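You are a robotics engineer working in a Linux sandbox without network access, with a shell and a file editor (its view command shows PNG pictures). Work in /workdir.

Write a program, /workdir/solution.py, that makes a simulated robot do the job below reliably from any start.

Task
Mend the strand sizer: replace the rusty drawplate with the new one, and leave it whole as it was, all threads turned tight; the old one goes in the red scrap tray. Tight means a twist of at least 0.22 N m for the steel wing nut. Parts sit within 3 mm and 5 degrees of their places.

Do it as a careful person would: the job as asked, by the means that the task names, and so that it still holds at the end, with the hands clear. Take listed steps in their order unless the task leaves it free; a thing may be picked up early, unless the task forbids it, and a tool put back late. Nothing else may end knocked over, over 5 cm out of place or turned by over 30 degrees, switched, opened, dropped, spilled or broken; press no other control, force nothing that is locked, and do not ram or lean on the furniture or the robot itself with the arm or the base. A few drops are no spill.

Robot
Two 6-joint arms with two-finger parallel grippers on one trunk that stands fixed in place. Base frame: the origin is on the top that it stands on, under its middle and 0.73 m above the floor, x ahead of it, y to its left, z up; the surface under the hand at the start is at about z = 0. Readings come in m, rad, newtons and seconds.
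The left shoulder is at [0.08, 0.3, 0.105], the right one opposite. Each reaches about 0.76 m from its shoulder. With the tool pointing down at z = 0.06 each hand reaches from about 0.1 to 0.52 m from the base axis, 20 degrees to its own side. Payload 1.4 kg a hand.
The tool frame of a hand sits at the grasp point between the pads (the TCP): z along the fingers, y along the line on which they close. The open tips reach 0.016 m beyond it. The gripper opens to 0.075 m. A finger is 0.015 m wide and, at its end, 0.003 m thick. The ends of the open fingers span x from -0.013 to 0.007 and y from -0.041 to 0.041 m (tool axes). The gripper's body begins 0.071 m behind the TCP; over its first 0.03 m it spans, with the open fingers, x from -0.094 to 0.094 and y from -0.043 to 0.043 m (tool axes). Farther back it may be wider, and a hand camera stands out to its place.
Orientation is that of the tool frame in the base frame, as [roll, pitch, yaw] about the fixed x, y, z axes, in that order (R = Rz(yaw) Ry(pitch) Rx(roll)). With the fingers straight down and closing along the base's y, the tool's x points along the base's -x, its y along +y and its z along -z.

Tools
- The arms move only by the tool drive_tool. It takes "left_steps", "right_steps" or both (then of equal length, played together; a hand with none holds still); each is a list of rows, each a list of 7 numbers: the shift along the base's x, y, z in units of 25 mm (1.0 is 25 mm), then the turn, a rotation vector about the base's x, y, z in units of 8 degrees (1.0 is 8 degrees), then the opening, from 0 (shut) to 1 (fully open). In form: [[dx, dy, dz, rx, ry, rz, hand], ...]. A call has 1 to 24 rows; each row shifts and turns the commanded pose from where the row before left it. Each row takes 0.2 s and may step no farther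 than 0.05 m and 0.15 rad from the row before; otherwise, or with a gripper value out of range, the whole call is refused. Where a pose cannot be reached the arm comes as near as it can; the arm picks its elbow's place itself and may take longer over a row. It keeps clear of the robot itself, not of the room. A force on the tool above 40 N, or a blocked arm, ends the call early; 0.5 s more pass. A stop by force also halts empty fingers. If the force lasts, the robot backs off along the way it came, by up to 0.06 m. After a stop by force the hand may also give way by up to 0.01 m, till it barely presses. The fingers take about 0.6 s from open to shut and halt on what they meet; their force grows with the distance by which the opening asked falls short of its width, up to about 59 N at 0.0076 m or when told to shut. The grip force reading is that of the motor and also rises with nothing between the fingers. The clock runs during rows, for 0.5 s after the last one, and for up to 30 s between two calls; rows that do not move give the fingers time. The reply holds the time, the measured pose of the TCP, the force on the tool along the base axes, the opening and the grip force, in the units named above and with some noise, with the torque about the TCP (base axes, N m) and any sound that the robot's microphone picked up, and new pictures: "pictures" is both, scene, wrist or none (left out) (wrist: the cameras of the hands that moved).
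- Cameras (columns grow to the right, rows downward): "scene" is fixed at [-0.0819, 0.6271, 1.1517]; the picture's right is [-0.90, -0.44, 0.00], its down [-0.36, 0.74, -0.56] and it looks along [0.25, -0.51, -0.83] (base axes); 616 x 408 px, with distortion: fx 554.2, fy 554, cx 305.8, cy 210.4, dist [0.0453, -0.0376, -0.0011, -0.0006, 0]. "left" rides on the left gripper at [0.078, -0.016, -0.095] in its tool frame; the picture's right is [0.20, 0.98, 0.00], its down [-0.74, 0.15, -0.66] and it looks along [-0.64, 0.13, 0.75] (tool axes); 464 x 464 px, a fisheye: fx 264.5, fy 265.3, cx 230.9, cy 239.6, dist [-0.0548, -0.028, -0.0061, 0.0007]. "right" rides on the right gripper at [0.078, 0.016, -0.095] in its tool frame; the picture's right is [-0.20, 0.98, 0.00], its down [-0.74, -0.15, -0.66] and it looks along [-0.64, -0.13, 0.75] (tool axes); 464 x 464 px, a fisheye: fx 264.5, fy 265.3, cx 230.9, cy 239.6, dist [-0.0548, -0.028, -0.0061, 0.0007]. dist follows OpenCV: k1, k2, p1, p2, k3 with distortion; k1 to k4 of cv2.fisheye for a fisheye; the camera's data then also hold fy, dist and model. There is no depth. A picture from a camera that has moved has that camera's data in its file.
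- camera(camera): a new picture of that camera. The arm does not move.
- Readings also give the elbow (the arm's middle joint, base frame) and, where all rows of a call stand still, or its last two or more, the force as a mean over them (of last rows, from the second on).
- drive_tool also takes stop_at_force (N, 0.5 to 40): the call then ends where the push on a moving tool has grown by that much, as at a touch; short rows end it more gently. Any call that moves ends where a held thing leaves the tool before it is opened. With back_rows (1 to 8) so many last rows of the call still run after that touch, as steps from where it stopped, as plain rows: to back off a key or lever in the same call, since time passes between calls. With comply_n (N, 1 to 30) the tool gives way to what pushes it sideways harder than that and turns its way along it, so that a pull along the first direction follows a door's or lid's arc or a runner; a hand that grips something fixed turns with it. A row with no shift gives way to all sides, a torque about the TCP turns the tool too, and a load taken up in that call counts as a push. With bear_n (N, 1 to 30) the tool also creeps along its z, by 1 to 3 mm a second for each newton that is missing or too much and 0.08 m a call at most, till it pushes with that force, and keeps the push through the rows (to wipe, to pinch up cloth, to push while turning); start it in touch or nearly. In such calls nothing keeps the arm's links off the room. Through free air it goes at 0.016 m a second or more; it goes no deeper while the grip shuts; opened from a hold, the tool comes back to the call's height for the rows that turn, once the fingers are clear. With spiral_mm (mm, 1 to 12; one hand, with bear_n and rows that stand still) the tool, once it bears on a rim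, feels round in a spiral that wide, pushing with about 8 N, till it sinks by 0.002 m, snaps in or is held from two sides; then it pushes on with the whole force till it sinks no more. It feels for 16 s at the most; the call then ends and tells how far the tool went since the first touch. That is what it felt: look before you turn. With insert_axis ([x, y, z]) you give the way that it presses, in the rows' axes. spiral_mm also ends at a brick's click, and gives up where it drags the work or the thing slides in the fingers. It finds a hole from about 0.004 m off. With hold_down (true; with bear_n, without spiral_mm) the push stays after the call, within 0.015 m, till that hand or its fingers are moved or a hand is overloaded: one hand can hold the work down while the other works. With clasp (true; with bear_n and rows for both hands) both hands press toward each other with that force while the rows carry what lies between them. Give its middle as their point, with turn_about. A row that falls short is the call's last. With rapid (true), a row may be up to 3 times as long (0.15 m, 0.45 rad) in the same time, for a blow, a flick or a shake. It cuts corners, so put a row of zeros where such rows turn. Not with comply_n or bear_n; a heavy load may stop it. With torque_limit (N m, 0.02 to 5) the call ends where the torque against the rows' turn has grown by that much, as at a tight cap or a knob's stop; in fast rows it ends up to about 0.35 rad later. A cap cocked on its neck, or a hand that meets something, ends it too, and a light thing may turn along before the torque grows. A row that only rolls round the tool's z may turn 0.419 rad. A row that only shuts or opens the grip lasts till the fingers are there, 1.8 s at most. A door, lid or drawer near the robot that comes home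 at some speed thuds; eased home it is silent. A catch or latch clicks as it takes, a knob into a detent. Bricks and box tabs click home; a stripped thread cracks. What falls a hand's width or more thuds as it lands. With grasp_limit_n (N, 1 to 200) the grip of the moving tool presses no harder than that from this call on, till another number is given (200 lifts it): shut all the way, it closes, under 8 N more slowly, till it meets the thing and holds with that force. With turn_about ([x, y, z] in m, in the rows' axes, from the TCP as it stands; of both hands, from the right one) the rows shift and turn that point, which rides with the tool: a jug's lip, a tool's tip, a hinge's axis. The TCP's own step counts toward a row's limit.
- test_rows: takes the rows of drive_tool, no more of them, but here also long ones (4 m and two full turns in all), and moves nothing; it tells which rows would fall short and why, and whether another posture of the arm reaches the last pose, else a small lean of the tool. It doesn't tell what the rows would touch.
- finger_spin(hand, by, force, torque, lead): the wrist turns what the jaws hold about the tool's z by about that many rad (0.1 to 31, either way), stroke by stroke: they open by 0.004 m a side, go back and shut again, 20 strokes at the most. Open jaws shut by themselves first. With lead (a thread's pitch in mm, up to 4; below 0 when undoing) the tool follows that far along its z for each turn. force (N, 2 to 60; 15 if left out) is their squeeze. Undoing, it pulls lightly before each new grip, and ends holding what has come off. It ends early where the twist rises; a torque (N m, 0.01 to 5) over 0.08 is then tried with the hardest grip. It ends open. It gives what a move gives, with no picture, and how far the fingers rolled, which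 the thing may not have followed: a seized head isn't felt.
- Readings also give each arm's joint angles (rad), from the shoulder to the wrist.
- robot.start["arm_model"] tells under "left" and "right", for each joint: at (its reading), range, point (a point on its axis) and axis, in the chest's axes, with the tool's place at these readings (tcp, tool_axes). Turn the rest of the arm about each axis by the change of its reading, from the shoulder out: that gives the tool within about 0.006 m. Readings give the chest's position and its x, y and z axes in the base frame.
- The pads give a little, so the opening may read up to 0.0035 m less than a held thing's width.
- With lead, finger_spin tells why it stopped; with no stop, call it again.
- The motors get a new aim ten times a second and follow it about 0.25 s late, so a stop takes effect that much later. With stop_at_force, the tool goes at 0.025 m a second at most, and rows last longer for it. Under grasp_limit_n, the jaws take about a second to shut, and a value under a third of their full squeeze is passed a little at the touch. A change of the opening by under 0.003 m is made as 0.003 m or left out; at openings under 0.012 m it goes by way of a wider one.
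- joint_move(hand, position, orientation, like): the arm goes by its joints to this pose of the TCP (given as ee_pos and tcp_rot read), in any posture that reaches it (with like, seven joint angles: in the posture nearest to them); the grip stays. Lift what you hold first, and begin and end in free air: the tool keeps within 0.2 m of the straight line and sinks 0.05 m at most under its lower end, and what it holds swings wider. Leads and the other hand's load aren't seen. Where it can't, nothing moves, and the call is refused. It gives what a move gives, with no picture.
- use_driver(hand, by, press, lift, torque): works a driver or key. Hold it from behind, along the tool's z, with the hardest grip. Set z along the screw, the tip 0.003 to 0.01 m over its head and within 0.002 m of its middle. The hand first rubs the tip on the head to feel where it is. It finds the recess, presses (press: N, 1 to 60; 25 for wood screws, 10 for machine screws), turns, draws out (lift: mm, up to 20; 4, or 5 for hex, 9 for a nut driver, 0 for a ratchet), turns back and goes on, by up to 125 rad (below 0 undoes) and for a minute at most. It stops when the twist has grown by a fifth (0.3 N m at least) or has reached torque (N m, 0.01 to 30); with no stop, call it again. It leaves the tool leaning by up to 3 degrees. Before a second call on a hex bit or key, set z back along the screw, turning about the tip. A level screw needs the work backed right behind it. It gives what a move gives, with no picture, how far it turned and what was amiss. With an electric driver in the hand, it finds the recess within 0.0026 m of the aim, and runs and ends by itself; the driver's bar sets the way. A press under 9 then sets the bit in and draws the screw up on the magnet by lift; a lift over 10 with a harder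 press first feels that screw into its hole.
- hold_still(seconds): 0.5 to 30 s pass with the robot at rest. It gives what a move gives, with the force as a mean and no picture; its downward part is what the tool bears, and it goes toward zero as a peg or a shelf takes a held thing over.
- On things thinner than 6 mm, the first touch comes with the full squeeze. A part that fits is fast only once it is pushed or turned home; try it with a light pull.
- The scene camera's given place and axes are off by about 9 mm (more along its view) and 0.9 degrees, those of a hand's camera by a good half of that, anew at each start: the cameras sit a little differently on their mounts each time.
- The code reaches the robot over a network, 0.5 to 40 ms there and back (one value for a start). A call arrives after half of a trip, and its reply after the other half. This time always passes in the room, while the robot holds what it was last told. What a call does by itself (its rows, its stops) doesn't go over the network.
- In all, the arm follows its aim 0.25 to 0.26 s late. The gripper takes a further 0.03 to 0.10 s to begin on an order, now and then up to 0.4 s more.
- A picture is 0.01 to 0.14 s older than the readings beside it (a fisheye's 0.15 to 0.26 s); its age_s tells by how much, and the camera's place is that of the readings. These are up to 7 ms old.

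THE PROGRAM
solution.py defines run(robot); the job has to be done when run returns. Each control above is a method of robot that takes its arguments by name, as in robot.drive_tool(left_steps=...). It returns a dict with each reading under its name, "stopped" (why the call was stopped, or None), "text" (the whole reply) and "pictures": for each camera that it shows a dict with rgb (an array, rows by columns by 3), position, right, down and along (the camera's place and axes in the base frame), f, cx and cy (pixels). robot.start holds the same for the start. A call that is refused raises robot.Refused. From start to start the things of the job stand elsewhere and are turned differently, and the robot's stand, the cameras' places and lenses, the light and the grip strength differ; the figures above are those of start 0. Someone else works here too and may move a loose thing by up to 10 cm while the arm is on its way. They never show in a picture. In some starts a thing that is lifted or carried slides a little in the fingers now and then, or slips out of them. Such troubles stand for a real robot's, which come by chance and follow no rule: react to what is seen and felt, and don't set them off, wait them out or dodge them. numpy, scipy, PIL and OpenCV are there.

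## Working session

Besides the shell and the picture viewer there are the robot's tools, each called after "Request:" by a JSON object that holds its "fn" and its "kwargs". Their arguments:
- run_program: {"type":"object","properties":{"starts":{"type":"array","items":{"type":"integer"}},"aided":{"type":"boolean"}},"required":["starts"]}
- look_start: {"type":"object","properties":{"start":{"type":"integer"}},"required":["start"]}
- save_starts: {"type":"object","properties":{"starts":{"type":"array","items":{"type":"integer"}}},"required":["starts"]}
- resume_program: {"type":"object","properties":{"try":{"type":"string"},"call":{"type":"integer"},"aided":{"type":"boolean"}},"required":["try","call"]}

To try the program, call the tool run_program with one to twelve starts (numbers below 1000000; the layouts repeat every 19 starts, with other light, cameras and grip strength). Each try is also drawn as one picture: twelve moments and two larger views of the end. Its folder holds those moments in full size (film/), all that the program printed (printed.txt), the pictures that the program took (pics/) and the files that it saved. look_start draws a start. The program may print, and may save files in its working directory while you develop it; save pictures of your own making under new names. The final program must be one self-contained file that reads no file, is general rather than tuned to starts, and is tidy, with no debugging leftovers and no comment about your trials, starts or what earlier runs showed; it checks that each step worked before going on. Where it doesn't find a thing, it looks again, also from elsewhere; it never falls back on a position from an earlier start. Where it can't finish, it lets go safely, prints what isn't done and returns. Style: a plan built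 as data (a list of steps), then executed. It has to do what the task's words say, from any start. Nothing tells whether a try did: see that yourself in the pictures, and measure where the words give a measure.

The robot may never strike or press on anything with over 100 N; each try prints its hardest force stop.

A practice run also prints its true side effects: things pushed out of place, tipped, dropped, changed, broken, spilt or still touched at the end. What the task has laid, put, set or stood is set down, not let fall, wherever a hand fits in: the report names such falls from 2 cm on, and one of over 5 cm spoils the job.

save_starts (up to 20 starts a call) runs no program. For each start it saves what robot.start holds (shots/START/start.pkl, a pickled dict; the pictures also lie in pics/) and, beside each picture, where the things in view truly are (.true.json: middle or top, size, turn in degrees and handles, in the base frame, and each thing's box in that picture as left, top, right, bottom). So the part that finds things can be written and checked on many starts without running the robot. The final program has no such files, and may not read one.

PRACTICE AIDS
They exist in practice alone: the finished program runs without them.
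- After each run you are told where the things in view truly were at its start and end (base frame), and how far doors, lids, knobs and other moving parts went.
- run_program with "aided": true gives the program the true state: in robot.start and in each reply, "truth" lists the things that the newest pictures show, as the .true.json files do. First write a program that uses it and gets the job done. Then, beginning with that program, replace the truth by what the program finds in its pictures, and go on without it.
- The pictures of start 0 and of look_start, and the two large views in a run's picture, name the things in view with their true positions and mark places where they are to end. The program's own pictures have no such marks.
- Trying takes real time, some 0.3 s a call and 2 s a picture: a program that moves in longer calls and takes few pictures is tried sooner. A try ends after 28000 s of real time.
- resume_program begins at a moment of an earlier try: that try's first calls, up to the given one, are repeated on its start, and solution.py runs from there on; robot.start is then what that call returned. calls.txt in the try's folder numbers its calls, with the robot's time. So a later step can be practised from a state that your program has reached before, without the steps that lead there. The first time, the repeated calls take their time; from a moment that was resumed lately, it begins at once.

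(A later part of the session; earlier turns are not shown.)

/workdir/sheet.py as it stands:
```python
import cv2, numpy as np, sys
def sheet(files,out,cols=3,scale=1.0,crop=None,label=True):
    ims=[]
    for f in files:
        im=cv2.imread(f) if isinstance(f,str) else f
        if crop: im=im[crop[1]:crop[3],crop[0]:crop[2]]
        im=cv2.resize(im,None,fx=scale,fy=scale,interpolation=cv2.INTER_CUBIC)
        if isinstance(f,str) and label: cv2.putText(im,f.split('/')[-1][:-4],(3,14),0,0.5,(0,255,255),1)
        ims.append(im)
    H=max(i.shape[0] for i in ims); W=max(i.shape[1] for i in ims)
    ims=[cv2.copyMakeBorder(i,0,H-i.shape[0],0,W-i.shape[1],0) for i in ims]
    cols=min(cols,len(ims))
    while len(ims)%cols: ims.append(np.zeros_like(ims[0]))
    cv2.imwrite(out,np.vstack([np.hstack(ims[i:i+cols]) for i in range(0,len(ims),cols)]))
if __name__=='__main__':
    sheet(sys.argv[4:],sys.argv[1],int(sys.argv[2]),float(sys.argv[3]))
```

Request:
{"fn": "run_program", "kwargs": {"starts": [283,284,285,286,287,288,289,290,291,292,293,294]}}

```text
start 283: the program ran to its end; ended at 851 s after 555 calls; force stops 0; side effects: none; picture: runs/055_start283/film.png
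truly, at the start (base frame, m): new drawplate middle [0.28, -0.24, 0.034], turned -90.0 degrees; green clamp bar middle [0.28, 0.01, 0.088], turned -90.0 degrees; brass collar middle [0.28, 0.084, 0.103], turned -90.0 degrees; brass collar middle [0.28, -0.064, 0.103], turned -90.0 degrees; steel wing nut middle [0.28, 0.084, 0.122], turned -90.0 degrees; steel wing nut middle [0.28, -0.064, 0.122], turned -90.0 degrees; rusty drawplate middle [0.28, 0.01, 0.052], turned -90.0 degrees; sizer scrap top [0.3, 0.27, 0.004], turned -90.0 degrees; red scrap tray middle [0.3, 0.27, 0.015], turned -90.0 degrees; leaflet middle [0.566, -0.117, 0.133], turned -109.0 degrees
truly, at the end (base frame, m): new drawplate middle [0.28, 0.01, 0.052], turned -90.0 degrees; green clamp bar middle [0.279, 0.011, 0.088], turned -90.0 degrees; brass collar middle [0.279, 0.084, 0.103], turned -105.0 degrees; brass collar middle [0.279, -0.064, 0.103], turned -10.0 degrees; steel wing nut middle [0.28, 0.084, 0.122], turned 5.0 degrees; steel wing nut middle [0.28, -0.064, 0.122], turned -81.0 degrees; rusty drawplate middle [0.279, 0.271, 0.005], turned -91.0 degrees; sizer scrap top [0.3, 0.27, 0.004], turned -90.0 degrees; red scrap tray middle [0.3, 0.27, 0.015], turned -90.0 degrees; leaflet middle [0.566, -0.117, 0.133], turned -109.0 degrees
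The sizer is mended, and the rusty plate lies in the scrap tray.

start 284: the program ran to its end; ended at 888 s after 579 calls; force stops 0; side effects: none; picture: runs/055_start284/film.png
truly, at the start (base frame, m): new drawplate middle [0.28, -0.29, 0.034], turned -90.0 degrees; green clamp bar middle [0.28, -0.04, 0.088], turned -90.0 degrees; brass collar middle [0.28, 0.034, 0.103], turned -90.0 degrees; brass collar middle [0.28, -0.114, 0.103], turned -90.0 degrees; steel wing nut middle [0.28, 0.034, 0.122], turned -90.0 degrees; steel wing nut middle [0.28, -0.114, 0.122], turned -90.0 degrees; rusty drawplate middle [0.28, -0.04, 0.052], turned -90.0 degrees; sizer scrap top [0.3, 0.22, 0.004], turned -90.0 degrees; red scrap tray middle [0.3, 0.22, 0.015], turned -90.0 degrees; leaflet middle [0.56, 0.004, 0.133], turned -82.0 degrees; narrow key stave middle [0.385, 0.72, 0.073], turned 180.0 degrees
truly, at the end (base frame, m): new drawplate middle [0.28, -0.04, 0.052], turned -90.0 degrees; green clamp bar middle [0.28, -0.041, 0.088], turned -90.0 degrees; brass collar middle [0.28, 0.035, 0.103], turned -51.0 degrees; brass collar middle [0.28, -0.115, 0.103], turned -105.0 degrees; steel wing nut middle [0.28, 0.034, 0.122], turned 3.0 degrees; steel wing nut middle [0.28, -0.114, 0.122], turned -87.0 degrees; rusty drawplate middle [0.283, 0.22, 0.005], turned -90.0 degrees; sizer scrap top [0.3, 0.22, 0.004], turned -90.0 degrees; red scrap tray middle [0.3, 0.22, 0.015], turned -90.0 degrees; narrow key stave middle [0.385, 0.72, 0.073], turned 180.0 degrees; leaflet middle [0.56, 0.004, 0.133], turned -82.0 degrees
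Trouble: the right collar is not where it was
The sizer is mended, and the rusty plate lies in the scrap tray.

start 285: the program ran to its end; ended at 870 s after 572 calls; force stops 0; side effects: none; picture: runs/055_start285/film.png
truly, at the start (base frame, m): new drawplate middle [0.23, -0.29, 0.034], turned -90.0 degrees; green clamp bar middle [0.23, -0.04, 0.088], turned -90.0 degrees; brass collar middle [0.23, 0.034, 0.103], turned -90.0 degrees; brass collar middle [0.23, -0.114, 0.103], turned -90.0 degrees; steel wing nut middle [0.23, 0.034, 0.122], turned -90.0 degrees; steel wing nut middle [0.23, -0.114, 0.122], turned -90.0 degrees; rusty drawplate middle [0.23, -0.04, 0.052], turned -90.0 degrees; sizer scrap top [0.25, 0.22, 0.004], turned -90.0 degrees; red scrap tray middle [0.25, 0.22, 0.015], turned -90.0 degrees; leaflet middle [0.525, -0.066, 0.133], turned -109.0 degrees; narrow key stave middle [0.335, 0.72, 0.073], turned 180.0 degrees
truly, at the end (base frame, m): new drawplate middle [0.23, -0.04, 0.052], turned -90.0 degrees; green clamp bar middle [0.23, -0.041, 0.088], turned -90.0 degrees; brass collar middle [0.23, 0.034, 0.103], turned -89.0 degrees; brass collar middle [0.23, -0.115, 0.103], turned -132.0 degrees; steel wing nut middle [0.23, 0.034, 0.122], turned -3.0 degrees; steel wing nut middle [0.23, -0.114, 0.122], turned -83.0 degrees; rusty drawplate middle [0.233, 0.221, 0.005], turned -87.0 degrees; sizer scrap top [0.25, 0.22, 0.004], turned -90.0 degrees; red scrap tray middle [0.25, 0.22, 0.015], turned -90.0 degrees; leaflet middle [0.525, -0.066, 0.133], turned -109.0 degrees; narrow key stave middle [0.335, 0.72, 0.073], turned 180.0 degrees
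The sizer is mended, and the rusty plate lies in the scrap tray.

start 286: the program ran to its end; ended at 888 s after 553 calls; force stops 0; side effects: none; picture: runs/055_start286/film.png
truly, at the start (base frame, m): new drawplate middle [0.23, -0.29, 0.034], turned -90.0 degrees; green clamp bar middle [0.23, -0.04, 0.088], turned -90.0 degrees; brass collar middle [0.23, 0.034, 0.103], turned -90.0 degrees; brass collar middle [0.23, -0.114, 0.103], turned -90.0 degrees; steel wing nut middle [0.23, 0.034, 0.122], turned -90.0 degrees; steel wing nut middle [0.23, -0.114, 0.122], turned -90.0 degrees; rusty drawplate middle [0.23, -0.04, 0.052], turned -90.0 degrees; sizer scrap top [0.25, 0.22, 0.004], turned -90.0 degrees; red scrap tray middle [0.25, 0.22, 0.015], turned -90.0 degrees; leaflet middle [0.521, -0.058, 0.133], turned -109.0 degrees; narrow key stave middle [0.335, 0.72, 0.073], turned 180.0 degrees
truly, at the end (base frame, m): new drawplate middle [0.23, -0.041, 0.052], turned -90.0 degrees; green clamp bar middle [0.23, -0.04, 0.088], turned -90.0 degrees; brass collar middle [0.231, 0.034, 0.103], turned -85.0 degrees; brass collar middle [0.23, -0.114, 0.103], turned -133.0 degrees; steel wing nut middle [0.23, 0.034, 0.122], turned 11.0 degrees; steel wing nut middle [0.23, -0.114, 0.122], turned -83.0 degrees; rusty drawplate middle [0.228, 0.219, 0.005], turned -92.0 degrees; sizer scrap top [0.25, 0.22, 0.004], turned -90.0 degrees; red scrap tray middle [0.25, 0.22, 0.015], turned -90.0 degrees; leaflet middle [0.521, -0.058, 0.133], turned -109.0 degrees; narrow key stave middle [0.335, 0.72, 0.073], turned 180.0 degrees
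The sizer is mended, and the rusty plate lies in the scrap tray.

start 287: the program ran to its end; ended at 1210 s after 768 calls; force stops 0; side effects: none; picture: runs/055_start287/film.png
truly, at the start (base frame, m): new drawplate middle [0.28, -0.19, 0.034], turned -90.0 degrees; green clamp bar middle [0.28, 0.06, 0.088], turned -90.0 degrees; brass collar middle [0.28, 0.134, 0.103], turned -90.0 degrees; brass collar middle [0.28, -0.014, 0.103], turned -90.0 degrees; steel wing nut middle [0.28, 0.134, 0.122], turned -90.0 degrees; steel wing nut middle [0.28, -0.014, 0.122], turned -90.0 degrees; rusty drawplate middle [0.28, 0.06, 0.052], turned -90.0 degrees; sizer scrap top [0.3, 0.32, 0.004], turned -90.0 degrees; red scrap tray middle [0.3, 0.32, 0.015], turned -90.0 degrees; leaflet middle [0.592, -0.07, 0.133], turned -71.0 degrees
truly, at the end (base frame, m): new drawplate middle [0.28, 0.06, 0.052], turned -90.0 degrees; green clamp bar middle [0.279, 0.061, 0.088], turned -90.0 degrees; brass collar middle [0.28, 0.135, 0.103], turned -10.0 degrees; brass collar middle [0.28, -0.014, 0.103], turned -63.0 degrees; steel wing nut middle [0.28, 0.134, 0.122], turned -166.0 degrees; steel wing nut middle [0.28, -0.014, 0.122], turned -78.0 degrees; rusty drawplate middle [0.279, 0.321, 0.005], turned 95.0 degrees; sizer scrap top [0.3, 0.32, 0.004], turned -90.0 degrees; red scrap tray middle [0.3, 0.32, 0.015], turned -90.0 degrees; leaflet middle [0.592, -0.07, 0.133], turned -71.0 degrees
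Trouble: something is in the way of the left collar
Trouble: the clamp bar does not sit in its place
Trouble: the clamp bar is not where it was
Trouble: the clamp bar is not where it was
Trouble: no hand gets at the clamp bar
Trouble: the left collar does not go in
Trouble: the left collar does not go in
Trouble: the left collar does not go in
The sizer is mended, and the rusty plate lies in the scrap tray.

start 288: the program ran to its end; ended at 832 s after 548 calls; force stops 0; side effects: none; picture: runs/055_start288/film.png
truly, at the start (base frame, m): new drawplate middle [0.23, -0.29, 0.034], turned -90.0 degrees; green clamp bar middle [0.23, -0.04, 0.088], turned -90.0 degrees; brass collar middle [0.23, 0.034, 0.103], turned -90.0 degrees; brass collar middle [0.23, -0.114, 0.103], turned -90.0 degrees; steel wing nut middle [0.23, 0.034, 0.122], turned -90.0 degrees; steel wing nut middle [0.23, -0.114, 0.122], turned -90.0 degrees; rusty drawplate middle [0.23, -0.04, 0.052], turned -90.0 degrees; sizer scrap top [0.25, 0.22, 0.004], turned -90.0 degrees; red scrap tray middle [0.25, 0.22, 0.015], turned -90.0 degrees; leaflet middle [0.49, -0.01, 0.133], turned -89.0 degrees; narrow key stave middle [0.335, 0.72, 0.073], turned 180.0 degrees
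truly, at the end (base frame, m): new drawplate middle [0.23, -0.041, 0.052], turned -90.0 degrees; green clamp bar middle [0.23, -0.04, 0.088], turned -90.0 degrees; brass collar middle [0.23, 0.035, 0.103], turned -87.0 degrees; brass collar middle [0.229, -0.114, 0.103], turned -132.0 degrees; steel wing nut middle [0.23, 0.034, 0.122], turned -6.0 degrees; steel wing nut middle [0.23, -0.114, 0.122], turned -81.0 degrees; rusty drawplate middle [0.234, 0.222, 0.005], turned -88.0 degrees; sizer scrap top [0.25, 0.22, 0.004], turned -90.0 degrees; red scrap tray middle [0.25, 0.22, 0.015], turned -90.0 degrees; leaflet middle [0.49, -0.01, 0.133], turned -89.0 degrees
The sizer is mended, and the rusty plate lies in the scrap tray.

start 289: the program ran to its end; ended at 913 s after 625 calls; force stops 0; side effects: none; picture: runs/055_start289/film.png
truly, at the start (base frame, m): new drawplate middle [0.28, -0.24, 0.034], turned -90.0 degrees; green clamp bar middle [0.28, 0.01, 0.088], turned -90.0 degrees; brass collar middle [0.28, 0.084, 0.103], turned -90.0 degrees; brass collar middle [0.28, -0.064, 0.103], turned -90.0 degrees; steel wing nut middle [0.28, 0.084, 0.122], turned -90.0 degrees; steel wing nut middle [0.28, -0.064, 0.122], turned -90.0 degrees; rusty drawplate middle [0.28, 0.01, 0.052], turned -90.0 degrees; sizer scrap top [0.3, 0.27, 0.004], turned -90.0 degrees; red scrap tray middle [0.3, 0.27, 0.015], turned -90.0 degrees; leaflet middle [0.538, 0.068, 0.133], turned -110.0 degrees
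truly, at the end (base frame, m): new drawplate middle [0.28, 0.009, 0.052], turned -90.0 degrees; green clamp bar middle [0.28, 0.01, 0.088], turned -90.0 degrees; brass collar middle [0.279, 0.084, 0.103], turned -44.0 degrees; brass collar middle [0.28, -0.065, 0.103], turned -162.0 degrees; steel wing nut middle [0.28, 0.084, 0.122], turned -173.0 degrees; steel wing nut middle [0.28, -0.064, 0.122], turned -83.0 degrees; rusty drawplate middle [0.285, 0.272, 0.005], turned -86.0 degrees; sizer scrap top [0.3, 0.27, 0.004], turned -90.0 degrees; red scrap tray middle [0.3, 0.27, 0.015], turned -90.0 degrees; leaflet middle [0.538, 0.068, 0.133], turned -110.0 degrees
Trouble: the right collar has slipped out of the fingers
Trouble: the clamp bar has slipped out of the fingers
The sizer is mended, and the rusty plate lies in the scrap tray.

start 290: the program ran to its end; ended at 943 s after 585 calls; force stops 0; side effects: none; picture: runs/055_start290/film.png
truly, at the start (base frame, m): new drawplate middle [0.28, -0.24, 0.034], turned -90.0 degrees; green clamp bar middle [0.28, 0.01, 0.088], turned -90.0 degrees; brass collar middle [0.28, 0.084, 0.103], turned -90.0 degrees; brass collar middle [0.28, -0.064, 0.103], turned -90.0 degrees; steel wing nut middle [0.28, 0.084, 0.122], turned -90.0 degrees; steel wing nut middle [0.28, -0.064, 0.122], turned -90.0 degrees; rusty drawplate middle [0.28, 0.01, 0.052], turned -90.0 degrees; sizer scrap top [0.3, 0.27, 0.004], turned -90.0 degrees; red scrap tray middle [0.3, 0.27, 0.015], turned -90.0 degrees; leaflet middle [0.594, 0.038, 0.133], turned -100.0 degrees
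truly, at the end (base frame, m): new drawplate middle [0.28, 0.01, 0.052], turned -90.0 degrees; green clamp bar middle [0.28, 0.011, 0.088], turned -90.0 degrees; brass collar middle [0.28, 0.084, 0.103], turned -108.0 degrees; brass collar middle [0.279, -0.064, 0.103], turned -63.0 degrees; steel wing nut middle [0.28, 0.084, 0.122], turned 17.0 degrees; steel wing nut middle [0.28, -0.064, 0.122], turned -85.0 degrees; rusty drawplate middle [0.286, 0.271, 0.005], turned -92.0 degrees; sizer scrap top [0.3, 0.27, 0.004], turned -90.0 degrees; red scrap tray middle [0.3, 0.27, 0.015], turned -90.0 degrees; leaflet middle [0.594, 0.038, 0.133], turned -100.0 degrees
The sizer is mended, and the rusty plate lies in the scrap tray.

start 291: the program ran to its end; ended at 926 s after 552 calls; force stops 0; side effects: none; picture: runs/055_start291/film.png
truly, at the start (base frame, m): new drawplate middle [0.23, -0.29, 0.034], turned -90.0 degrees; green clamp bar middle [0.23, -0.04, 0.088], turned -90.0 degrees; brass collar middle [0.23, 0.034, 0.103], turned -90.0 degrees; brass collar middle [0.23, -0.114, 0.103], turned -90.0 degrees; steel wing nut middle [0.23, 0.034, 0.122], turned -90.0 degrees; steel wing nut middle [0.23, -0.114, 0.122], turned -90.0 degrees; rusty drawplate middle [0.23, -0.04, 0.052], turned -90.0 degrees; sizer scrap top [0.25, 0.22, 0.004], turned -90.0 degrees; red scrap tray middle [0.25, 0.22, 0.015], turned -90.0 degrees; leaflet middle [0.502, -0.111, 0.133], turned -74.0 degrees; narrow key stave middle [0.335, 0.72, 0.073], turned 180.0 degrees
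truly, at the end (base frame, m): new drawplate middle [0.23, -0.04, 0.052], turned -90.0 degrees; green clamp bar middle [0.23, -0.04, 0.088], turned -90.0 degrees; brass collar middle [0.23, 0.034, 0.103], turned -29.0 degrees; brass collar middle [0.229, -0.114, 0.103], turned -133.0 degrees; steel wing nut middle [0.23, 0.034, 0.122], turned 8.0 degrees; steel wing nut middle [0.23, -0.114, 0.122], turned -79.0 degrees; rusty drawplate middle [0.228, 0.223, 0.005], turned -86.0 degrees; sizer scrap top [0.25, 0.22, 0.004], turned -90.0 degrees; red scrap tray middle [0.25, 0.22, 0.015], turned -90.0 degrees; leaflet middle [0.502, -0.111, 0.133], turned -74.0 degrees; narrow key stave middle [0.335, 0.72, 0.073], turned 180.0 degrees
The sizer is mended, and the rusty plate lies in the scrap tray.

start 292: the program ran to its end; ended at 885 s after 561 calls; force stops 0; side effects: none; picture: runs/055_start292/film.png
truly, at the start (base frame, m): new drawplate middle [0.23, -0.34, 0.034], turned -90.0 degrees; green clamp bar middle [0.23, -0.09, 0.088], turned -90.0 degrees; brass collar middle [0.23, -0.016, 0.103], turned -90.0 degrees; brass collar middle [0.23, -0.164, 0.103], turned -90.0 degrees; steel wing nut middle [0.23, -0.016, 0.122], turned -90.0 degrees; steel wing nut middle [0.23, -0.164, 0.122], turned -90.0 degrees; rusty drawplate middle [0.23, -0.09, 0.052], turned -90.0 degrees; sizer scrap top [0.25, 0.17, 0.004], turned -90.0 degrees; red scrap tray middle [0.25, 0.17, 0.015], turned -90.0 degrees; leaflet middle [0.493, -0.006, 0.133], turned -101.0 degrees; narrow key stave middle [0.335, 0.67, 0.073], turned 180.0 degrees
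truly, at the end (base frame, m): new drawplate middle [0.23, -0.091, 0.052], turned -90.0 degrees; green clamp bar middle [0.23, -0.09, 0.088], turned -90.0 degrees; brass collar middle [0.23, -0.015, 0.103], turned -152.0 degrees; brass collar middle [0.229, -0.164, 0.103], turned -172.0 degrees; steel wing nut middle [0.23, -0.016, 0.122], turned -68.0 degrees; steel wing nut middle [0.23, -0.164, 0.122], turned -92.0 degrees; rusty drawplate middle [0.231, 0.169, 0.005], turned -91.0 degrees; sizer scrap top [0.25, 0.17, 0.004], turned -90.0 degrees; red scrap tray middle [0.25, 0.17, 0.015], turned -90.0 degrees; narrow key stave middle [0.335, 0.67, 0.073], turned 180.0 degrees; leaflet middle [0.493, -0.006, 0.133], turned -101.0 degrees; narrow key stave middle [0.335, 0.765, 0.073], turned 180.0 degrees
The sizer is mended, and the rusty plate lies in the scrap tray.

start 293: the program ran to its end; ended at 870 s after 567 calls; force stops 0; side effects: none; picture: runs/055_start293/film.png
truly, at the start (base frame, m): new drawplate middle [0.28, -0.29, 0.034], turned -90.0 degrees; green clamp bar middle [0.28, -0.04, 0.088], turned -90.0 degrees; brass collar middle [0.28, 0.034, 0.103], turned -90.0 degrees; brass collar middle [0.28, -0.114, 0.103], turned -90.0 degrees; steel wing nut middle [0.28, 0.034, 0.122], turned -90.0 degrees; steel wing nut middle [0.28, -0.114, 0.122], turned -90.0 degrees; rusty drawplate middle [0.28, -0.04, 0.052], turned -90.0 degrees; sizer scrap top [0.3, 0.22, 0.004], turned -90.0 degrees; red scrap tray middle [0.3, 0.22, 0.015], turned -90.0 degrees; leaflet middle [0.545, -0.004, 0.133], turned -79.0 degrees; narrow key stave middle [0.385, 0.72, 0.073], turned 180.0 degrees
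truly, at the end (base frame, m): new drawplate middle [0.28, -0.04, 0.052], turned -90.0 degrees; green clamp bar middle [0.28, -0.041, 0.088], turned -90.0 degrees; brass collar middle [0.279, 0.035, 0.103], turned -52.0 degrees; brass collar middle [0.28, -0.113, 0.103], turned -140.0 degrees; steel wing nut middle [0.28, 0.034, 0.122], turned -1.0 degrees; steel wing nut middle [0.28, -0.114, 0.122], turned -90.0 degrees; rusty drawplate middle [0.28, 0.217, 0.005], turned -90.0 degrees; sizer scrap top [0.3, 0.22, 0.004], turned -90.0 degrees; red scrap tray middle [0.3, 0.22, 0.015], turned -90.0 degrees; leaflet middle [0.545, -0.004, 0.133], turned -79.0 degrees
The sizer is mended, and the rusty plate lies in the scrap tray.

start 294: the program ran to its end; ended at 910 s after 555 calls; force stops 0; side effects: none; picture: runs/055_start294/film.png
truly, at the start (base frame, m): new drawplate middle [0.28, -0.19, 0.034], turned -90.0 degrees; green clamp bar middle [0.28, 0.06, 0.088], turned -90.0 degrees; brass collar middle [0.28, 0.134, 0.103], turned -90.0 degrees; brass collar middle [0.28, -0.014, 0.103], turned -90.0 degrees; steel wing nut middle [0.28, 0.134, 0.122], turned -90.0 degrees; steel wing nut middle [0.28, -0.014, 0.122], turned -90.0 degrees; rusty drawplate middle [0.28, 0.06, 0.052], turned -90.0 degrees; sizer scrap top [0.3, 0.32, 0.004], turned -90.0 degrees; red scrap tray middle [0.3, 0.32, 0.015], turned -90.0 degrees; leaflet middle [0.565, 0.17, 0.133], turned -74.0 degrees
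truly, at the end (base frame, m): new drawplate middle [0.28, 0.06, 0.052], turned -90.0 degrees; green clamp bar middle [0.28, 0.061, 0.088], turned -90.0 degrees; brass collar middle [0.28, 0.134, 0.103], turned -70.0 degrees; brass collar middle [0.28, -0.015, 0.103], turned -98.0 degrees; steel wing nut middle [0.28, 0.134, 0.122], turned 14.0 degrees; steel wing nut middle [0.28, -0.014, 0.122], turned -77.0 degrees; rusty drawplate middle [0.282, 0.322, 0.005], turned 91.0 degrees; sizer scrap top [0.3, 0.32, 0.004], turned -90.0 degrees; red scrap tray middle [0.3, 0.32, 0.015], turned -90.0 degrees; leaflet middle [0.565, 0.17, 0.133], turned -74.0 degrees
The sizer is mended, and the rusty plate lies in the scrap tray.
```

```bash
cd /workdir && ls runs/055_start287/pics | grep png | tr '\n' ' ' | cut -c1-4000
```

```text
000_left.png 000_right.png 000_scene.png 006_scene.png 010_left.png 012_left.png 015_left.png 021_right.png 023_right.png 026_right.png 031_right.png 035_right.png 097_right.png 102_right.png 110_right.png 117_left.png 120_left.png 177_left.png 181_left.png 188_left.png 193_left.png 196_left.png 201_left.png 206_left.png 215_left.png 222_left.png 229_right.png 232_right.png 236_right.png 240_right.png 248_right.png 254_left.png 258_left.png 265_left.png 274_left.png 282_left.png 287_left.png 290_left.png 293_left.png 295_left.png 297_left.png 303_left.png 311_left.png 318_right.png 321_right.png 324_right.png 326_right.png 330_right.png 333_right.png 335_right.png 344_right.png 347_right.png 356_right.png 368_left.png 371_left.png 375_left.png 379_left.png 381_left.png 392_left.png 397_left.png 399_left.png 401_left.png 403_left.png 406_left.png 408_left.png 410_left.png 412_left.png 414_left.png 419_left.png 424_left.png 426_left.png 428_left.png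 432_left.png 438_left.png 440_left.png 442_left.png 447_left.png 460_left.png 463_left.png 465_left.png 467_left.png 469_left.png 471_left.png 477_right.png 480_right.png 485_right.png 488_right.png 490_right.png 502_right.png 508_left.png 512_left.png 520_left.png 523_left.png 527_left.png 533_left.png 535_left.png 541_left.png 543_left.png 549_left.png 551_left.png 560_left.png 563_left.png 571_left.png 573_left.png 579_left.png 581_left.png 586_left.png 588_left.png 596_left.png 598_left.png 604_left.png 606_left.png 615_left.png 617_left.png 627_left.png 629_left.png 641_left.png 648_left.png 652_left.png 654_left.png 660_left.png 663_left.png 665_left.png 675_left.png 680_left.png 683_left.png 687_left.png 691_left.png 693_left.png 747_left.png 753_right.png 755_right.png 760_right.png 763_right.png 766_right.png 822_right.png 
```

View /workdir/runs/055_start287/film.png

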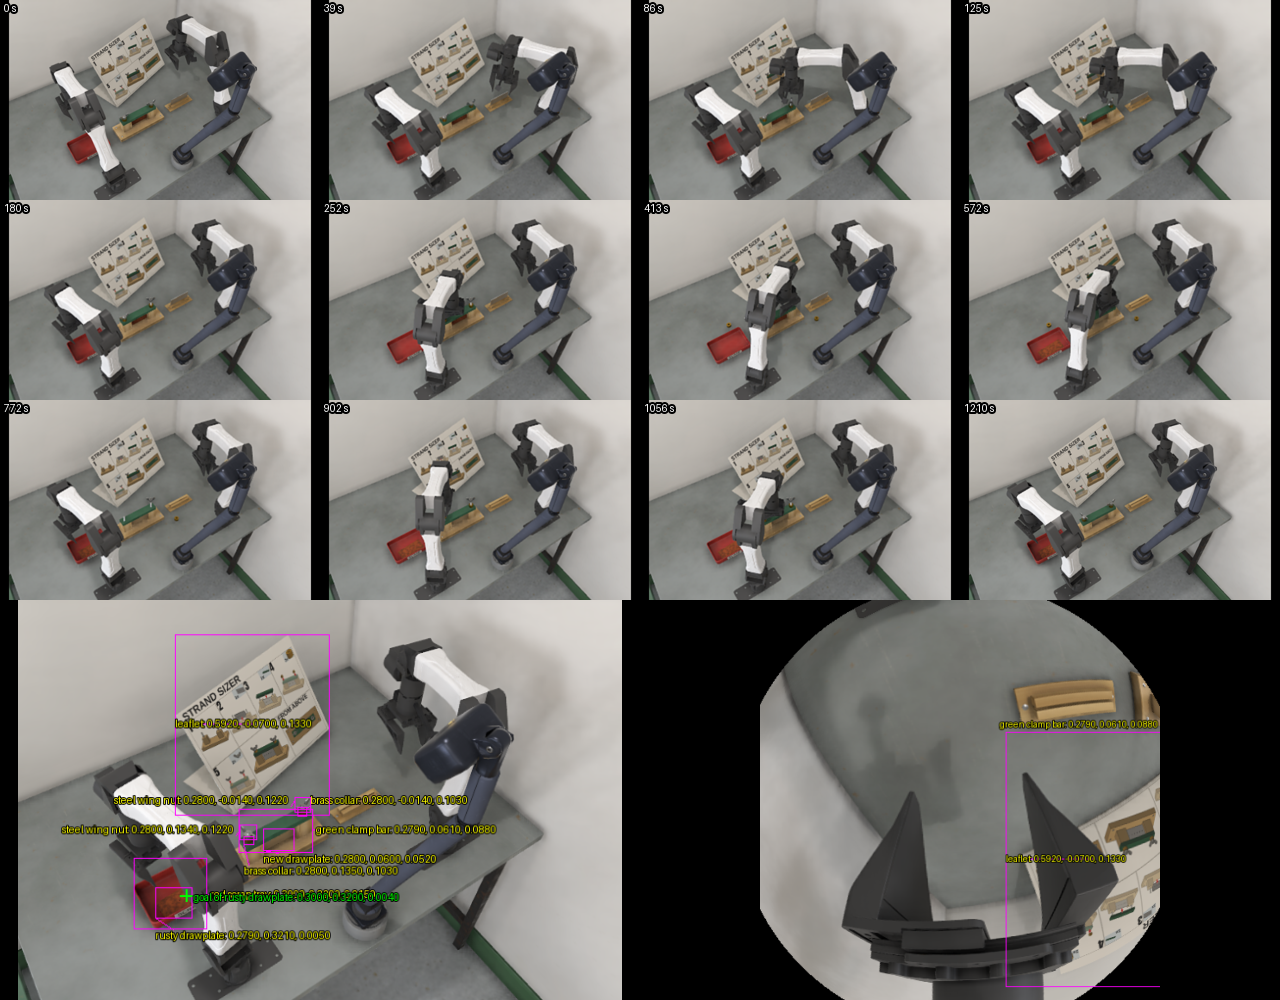

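```bash
cd /workdir && export OMP_NUM_THREADS=1 OPENBLAS_NUM_THREADS=1 && timeout 120 python3 sheet.py tmp/s287.png 5 0.65 $(for n in 201 206 215 222 381 392 397 419 432 447 460 471 527 535 551 573 598 629 641 665; do echo runs/055_start287/pics/${n}_left.png; done); ls runs/055_start283/film; python3 - <<'E'
import cv2,numpy as np
ims=[]
for s in range(283,295):
    im=cv2.imread(f'runs/055_start{s}/film.png')[400:600,960:1280]
    im=cv2.resize(im,None,fx=1.5,fy=1.5,interpolation=cv2.INTER_CUBIC); cv2.putText(im,str(s),(400,25),0,.8,(0,0,255),2); ims.append(im)
cv2.imwrite('tmp/ends055.png',np.vstack([np.hstack(ims[i:i+3]) for i in range(0,12,3)]))
E
```

```text
00_0s.png
01_36s.png
02_68s.png
03_107s.png
04_157s.png
05_203s.png
06_285s.png
07_354s.png
08_490s.png
09_675s.png
10_749s.png
11_851s.png
```

View /workdir/tmp/s287.png

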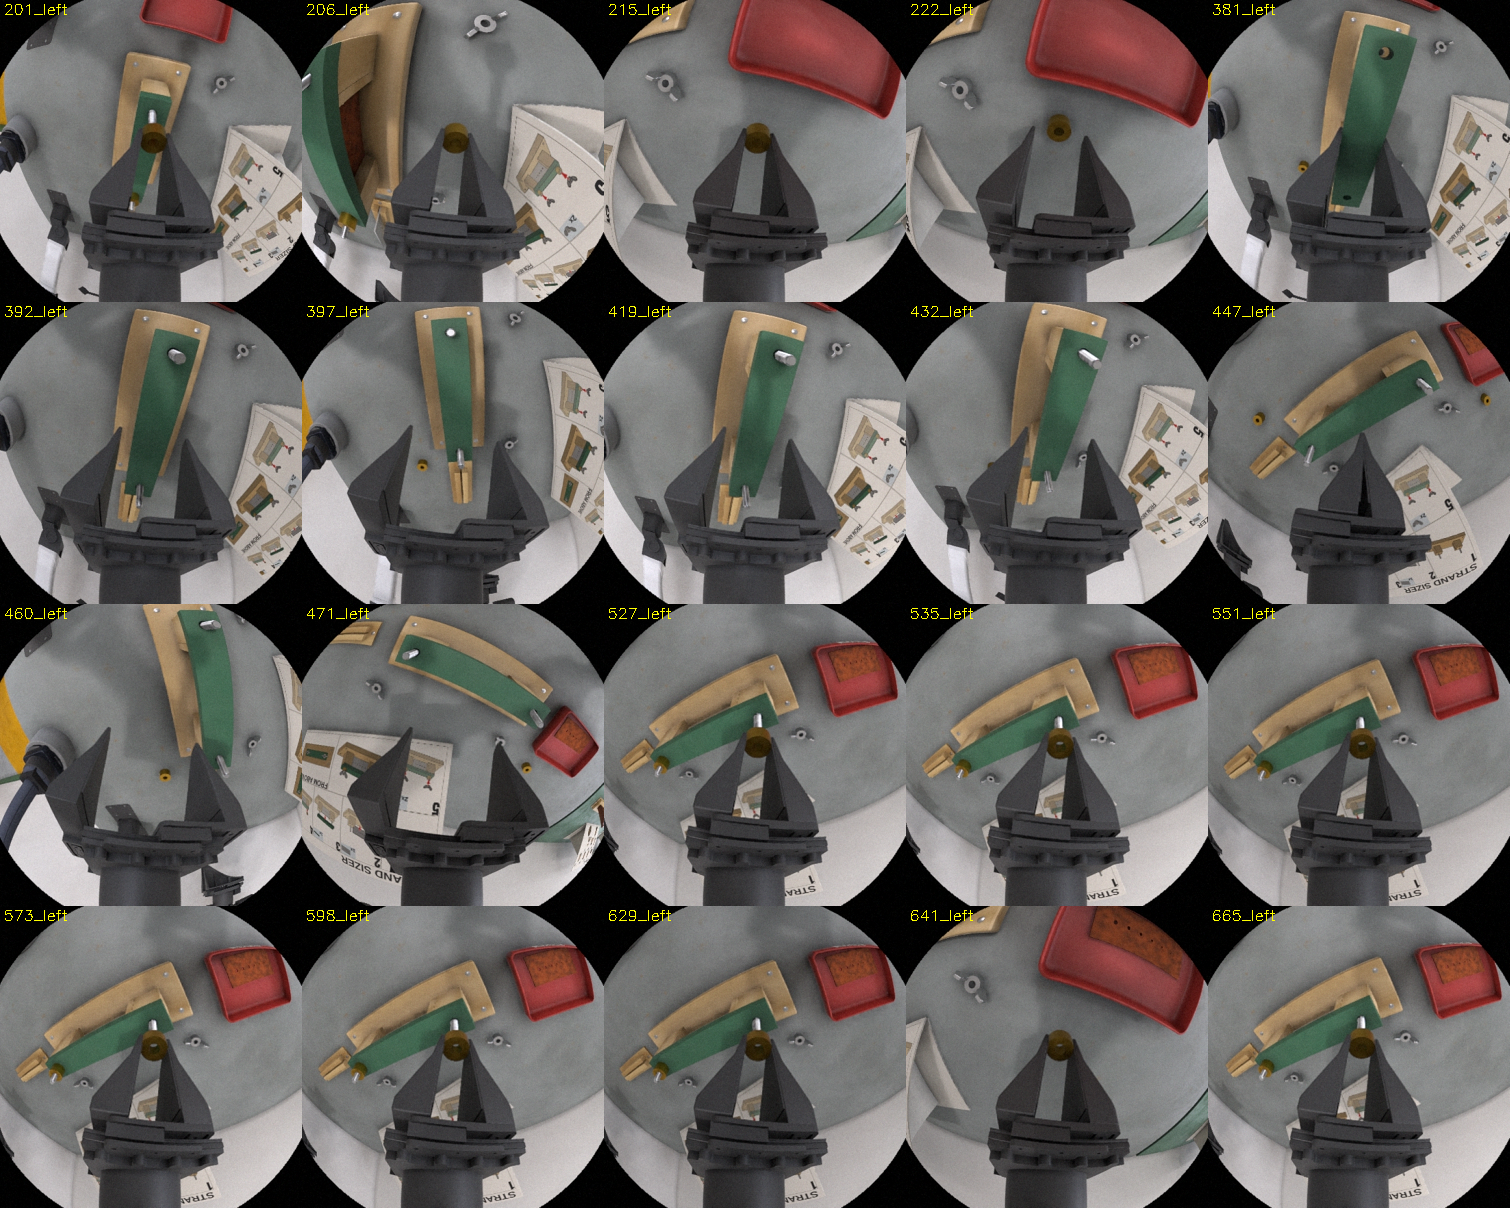

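View /workdir/tmp/ends055.png

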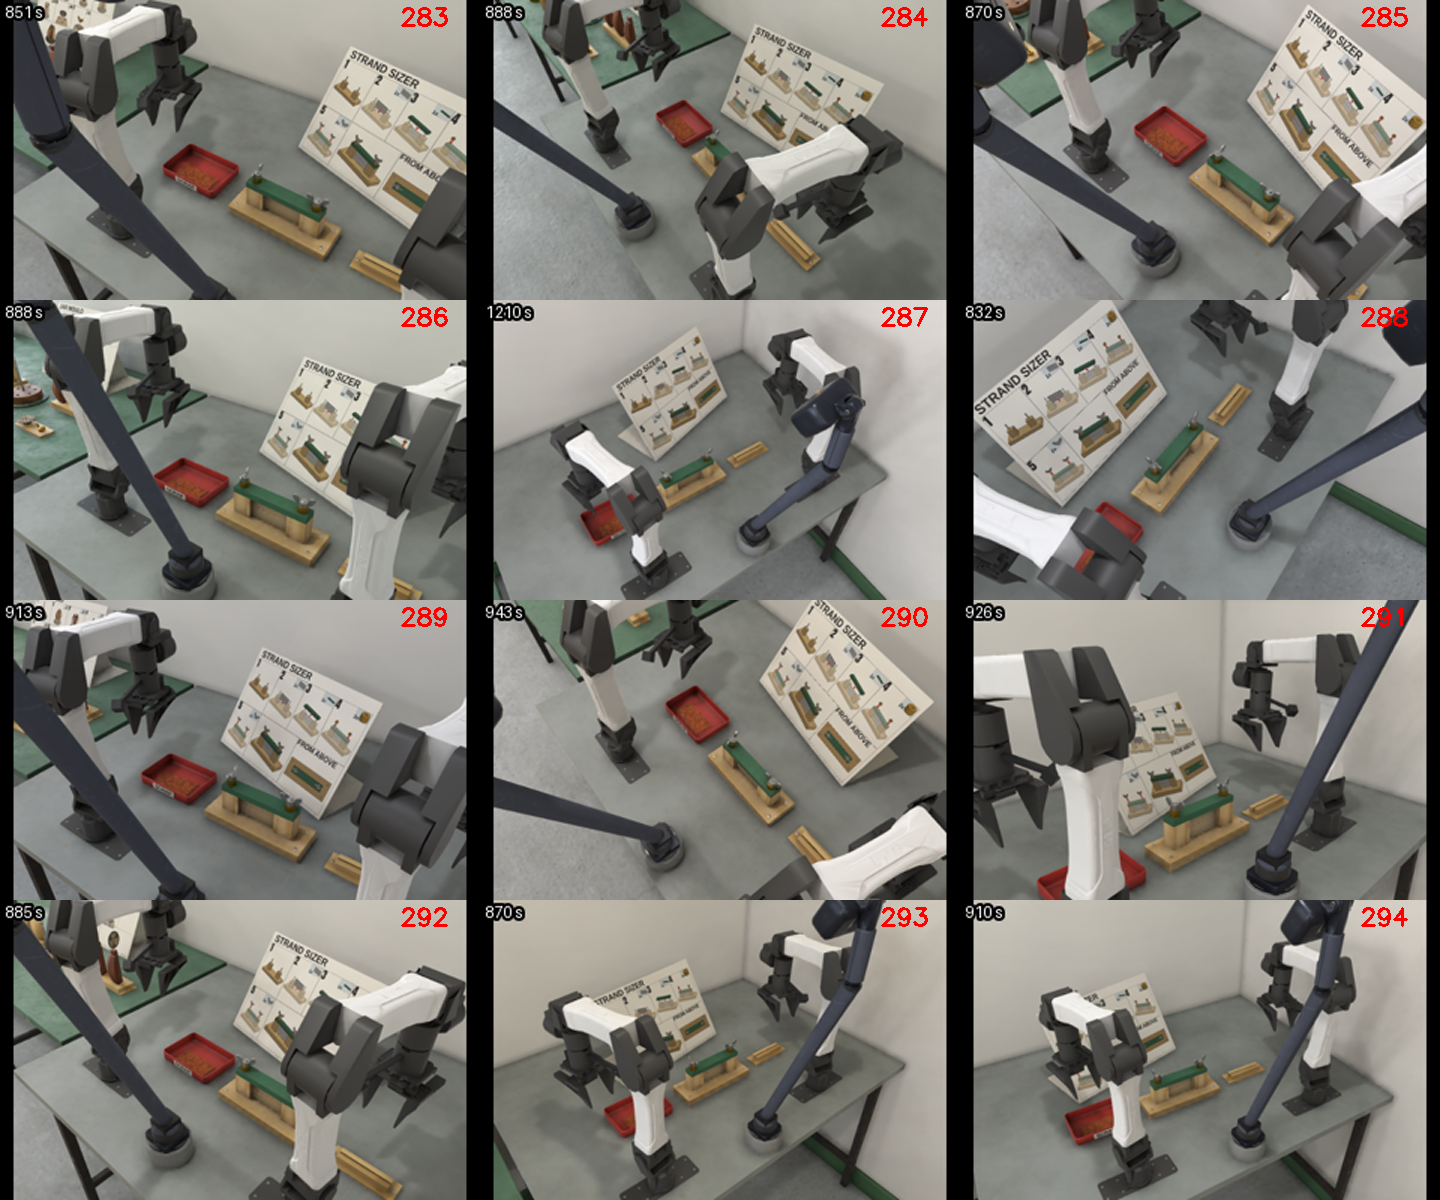

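```bash
cd /workdir && export OMP_NUM_THREADS=1 OPENBLAS_NUM_THREADS=1 && cmp solution.py runs/055_start294/solution.py && echo "final file = validated file"; grep -n "#" solution.py | grep -i "start [0-9]\|trial\b\|run [0-9]\|debug" ; ls runs/055_start284/pics | grep right.png | awk -F_ '$1>=200 && $1<=480' | tr '\n' ' '; echo; ls runs/055_start289/pics | grep png | awk -F_ '$1>=200 && $1<=520' | tr '\n' ' '; echo; sed -n 445,460p runs/055_start287/calls.txt
```

```text
final file = validated file
246_right.png 249_right.png 253_right.png 256_right.png 265_right.png 269_right.png 272_right.png 276_right.png 282_right.png 290_right.png 328_right.png 330_right.png 333_right.png 336_right.png 340_right.png 342_right.png 343_right.png 352_right.png 369_right.png 372_right.png 378_right.png 382_right.png 386_right.png 397_right.png 402_right.png 408_right.png 411_right.png 413_right.png 416_right.png 418_right.png 420_right.png 424_right.png 427_right.png 431_right.png 435_right.png 437_right.png 449_right.png 
200_left.png 203_left.png 207_left.png 214_left.png 221_left.png 229_right.png 231_right.png 235_right.png 251_right.png 255_right.png 266_right.png 277_right.png 281_right.png 287_right.png 296_left.png 299_left.png 303_left.png 316_left.png 320_left.png 323_left.png 328_left.png 333_left.png 337_left.png 342_left.png 345_left.png 348_left.png 350_left.png 352_left.png 356_left.png 365_left.png 371_right.png 375_right.png 378_right.png 380_right.png 384_right.png 388_right.png 390_right.png 400_right.png 412_left.png 414_left.png 418_left.png 423_left.png 429_left.png 438_left.png 451_right.png 454_right.png 458_right.png 462_right.png 466_right.png 475_right.png 489_left.png 491_left.png 496_left.png 500_left.png 502_left.png 511_left.png 515_left.png 517_left.png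 
445 791.7 s drive_tool
446 792.4 s drive_tool
447 793.1 s drive_tool
448 794.9 s drive_tool
449 796.1 s drive_tool
450 797.5 s drive_tool
451 798.2 s drive_tool
452 799.6 s drive_tool
453 800.7 s drive_tool
454 800.7 s camera
455 803.2 s drive_tool
456 806.7 s drive_tool
457 809.0 s drive_tool
458 810.3 s drive_tool
459 811.2 s drive_tool
460 811.2 s camera
```

```bash
cd /workdir && export OMP_NUM_THREADS=1 OPENBLAS_NUM_THREADS=1 && timeout 120 python3 sheet.py tmp/s284_289.png 5 0.65 $(for n in 290 408 411 413 416; do echo runs/055_start284/pics/${n}_right.png; done) $(for n in 235 251 255 266 277; do echo runs/055_start289/pics/${n}_right.png; done) $(for n in 303 316 320 323 328; do echo runs/055_start289/pics/${n}_left.png; done) $(for n in 246 265 272 276 282; do echo runs/055_start284/pics/${n}_right.png; done)
```

```text
(no output)
```

View /workdir/tmp/s284_289.png

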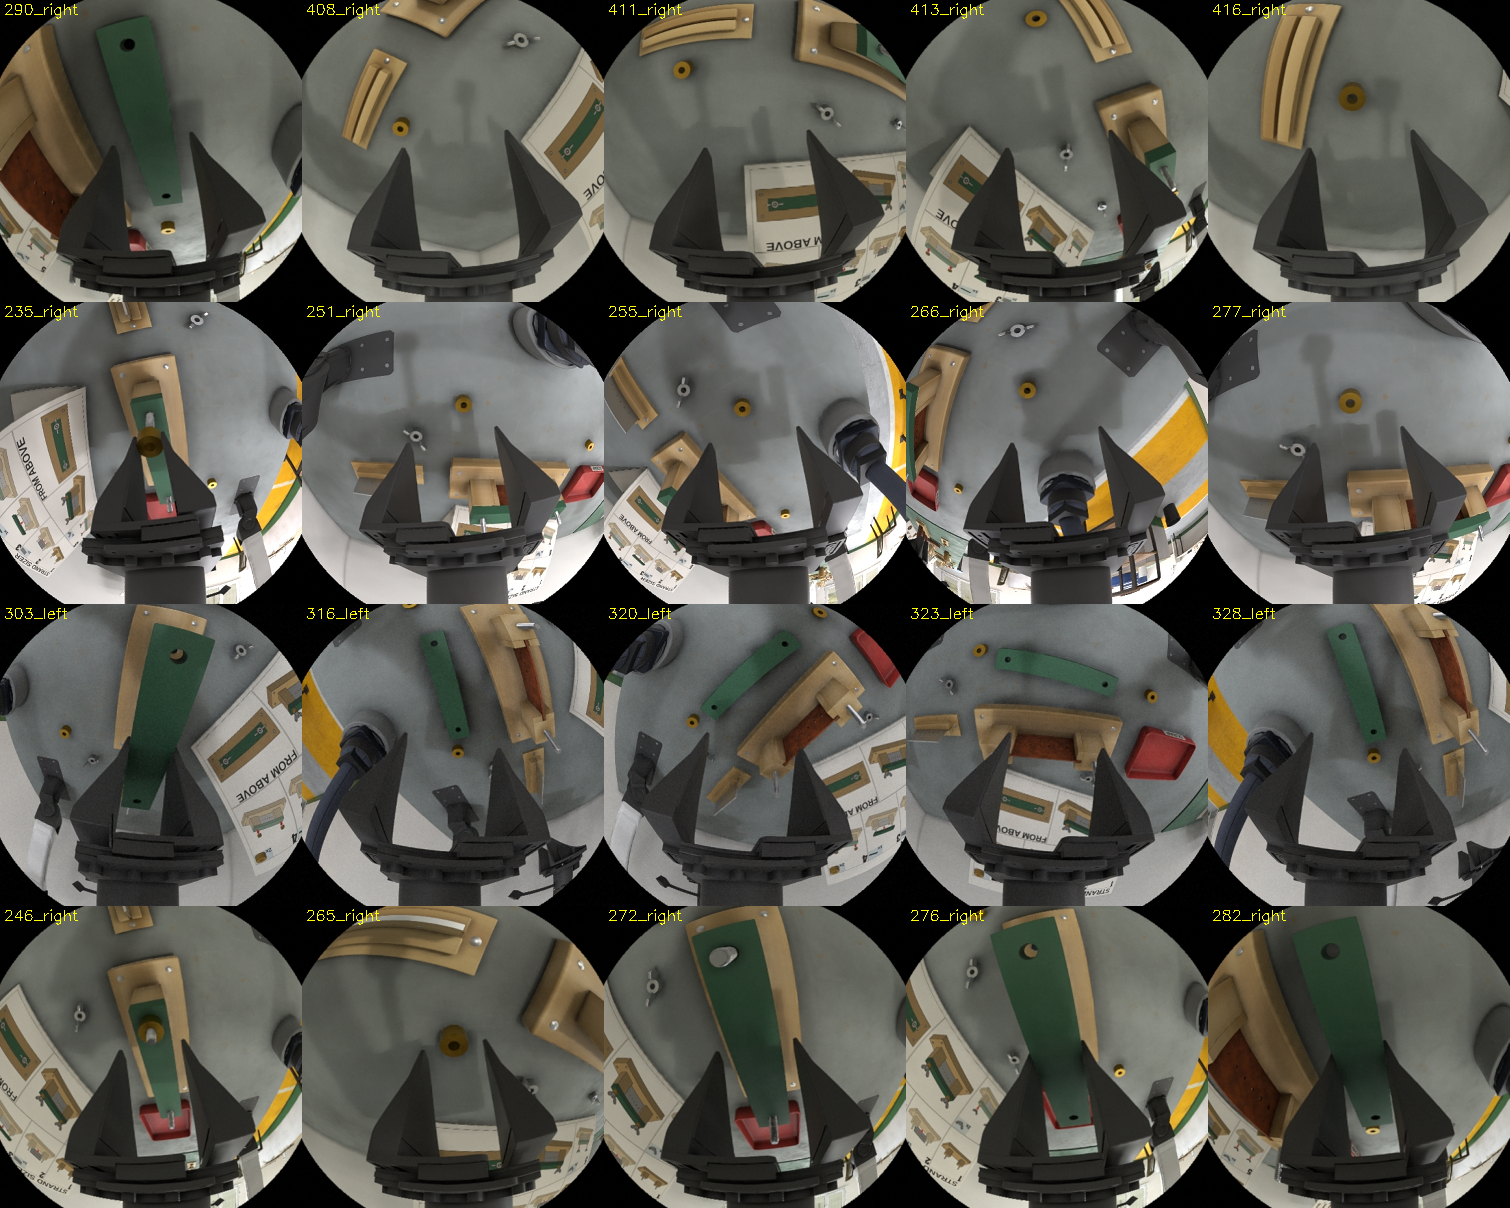

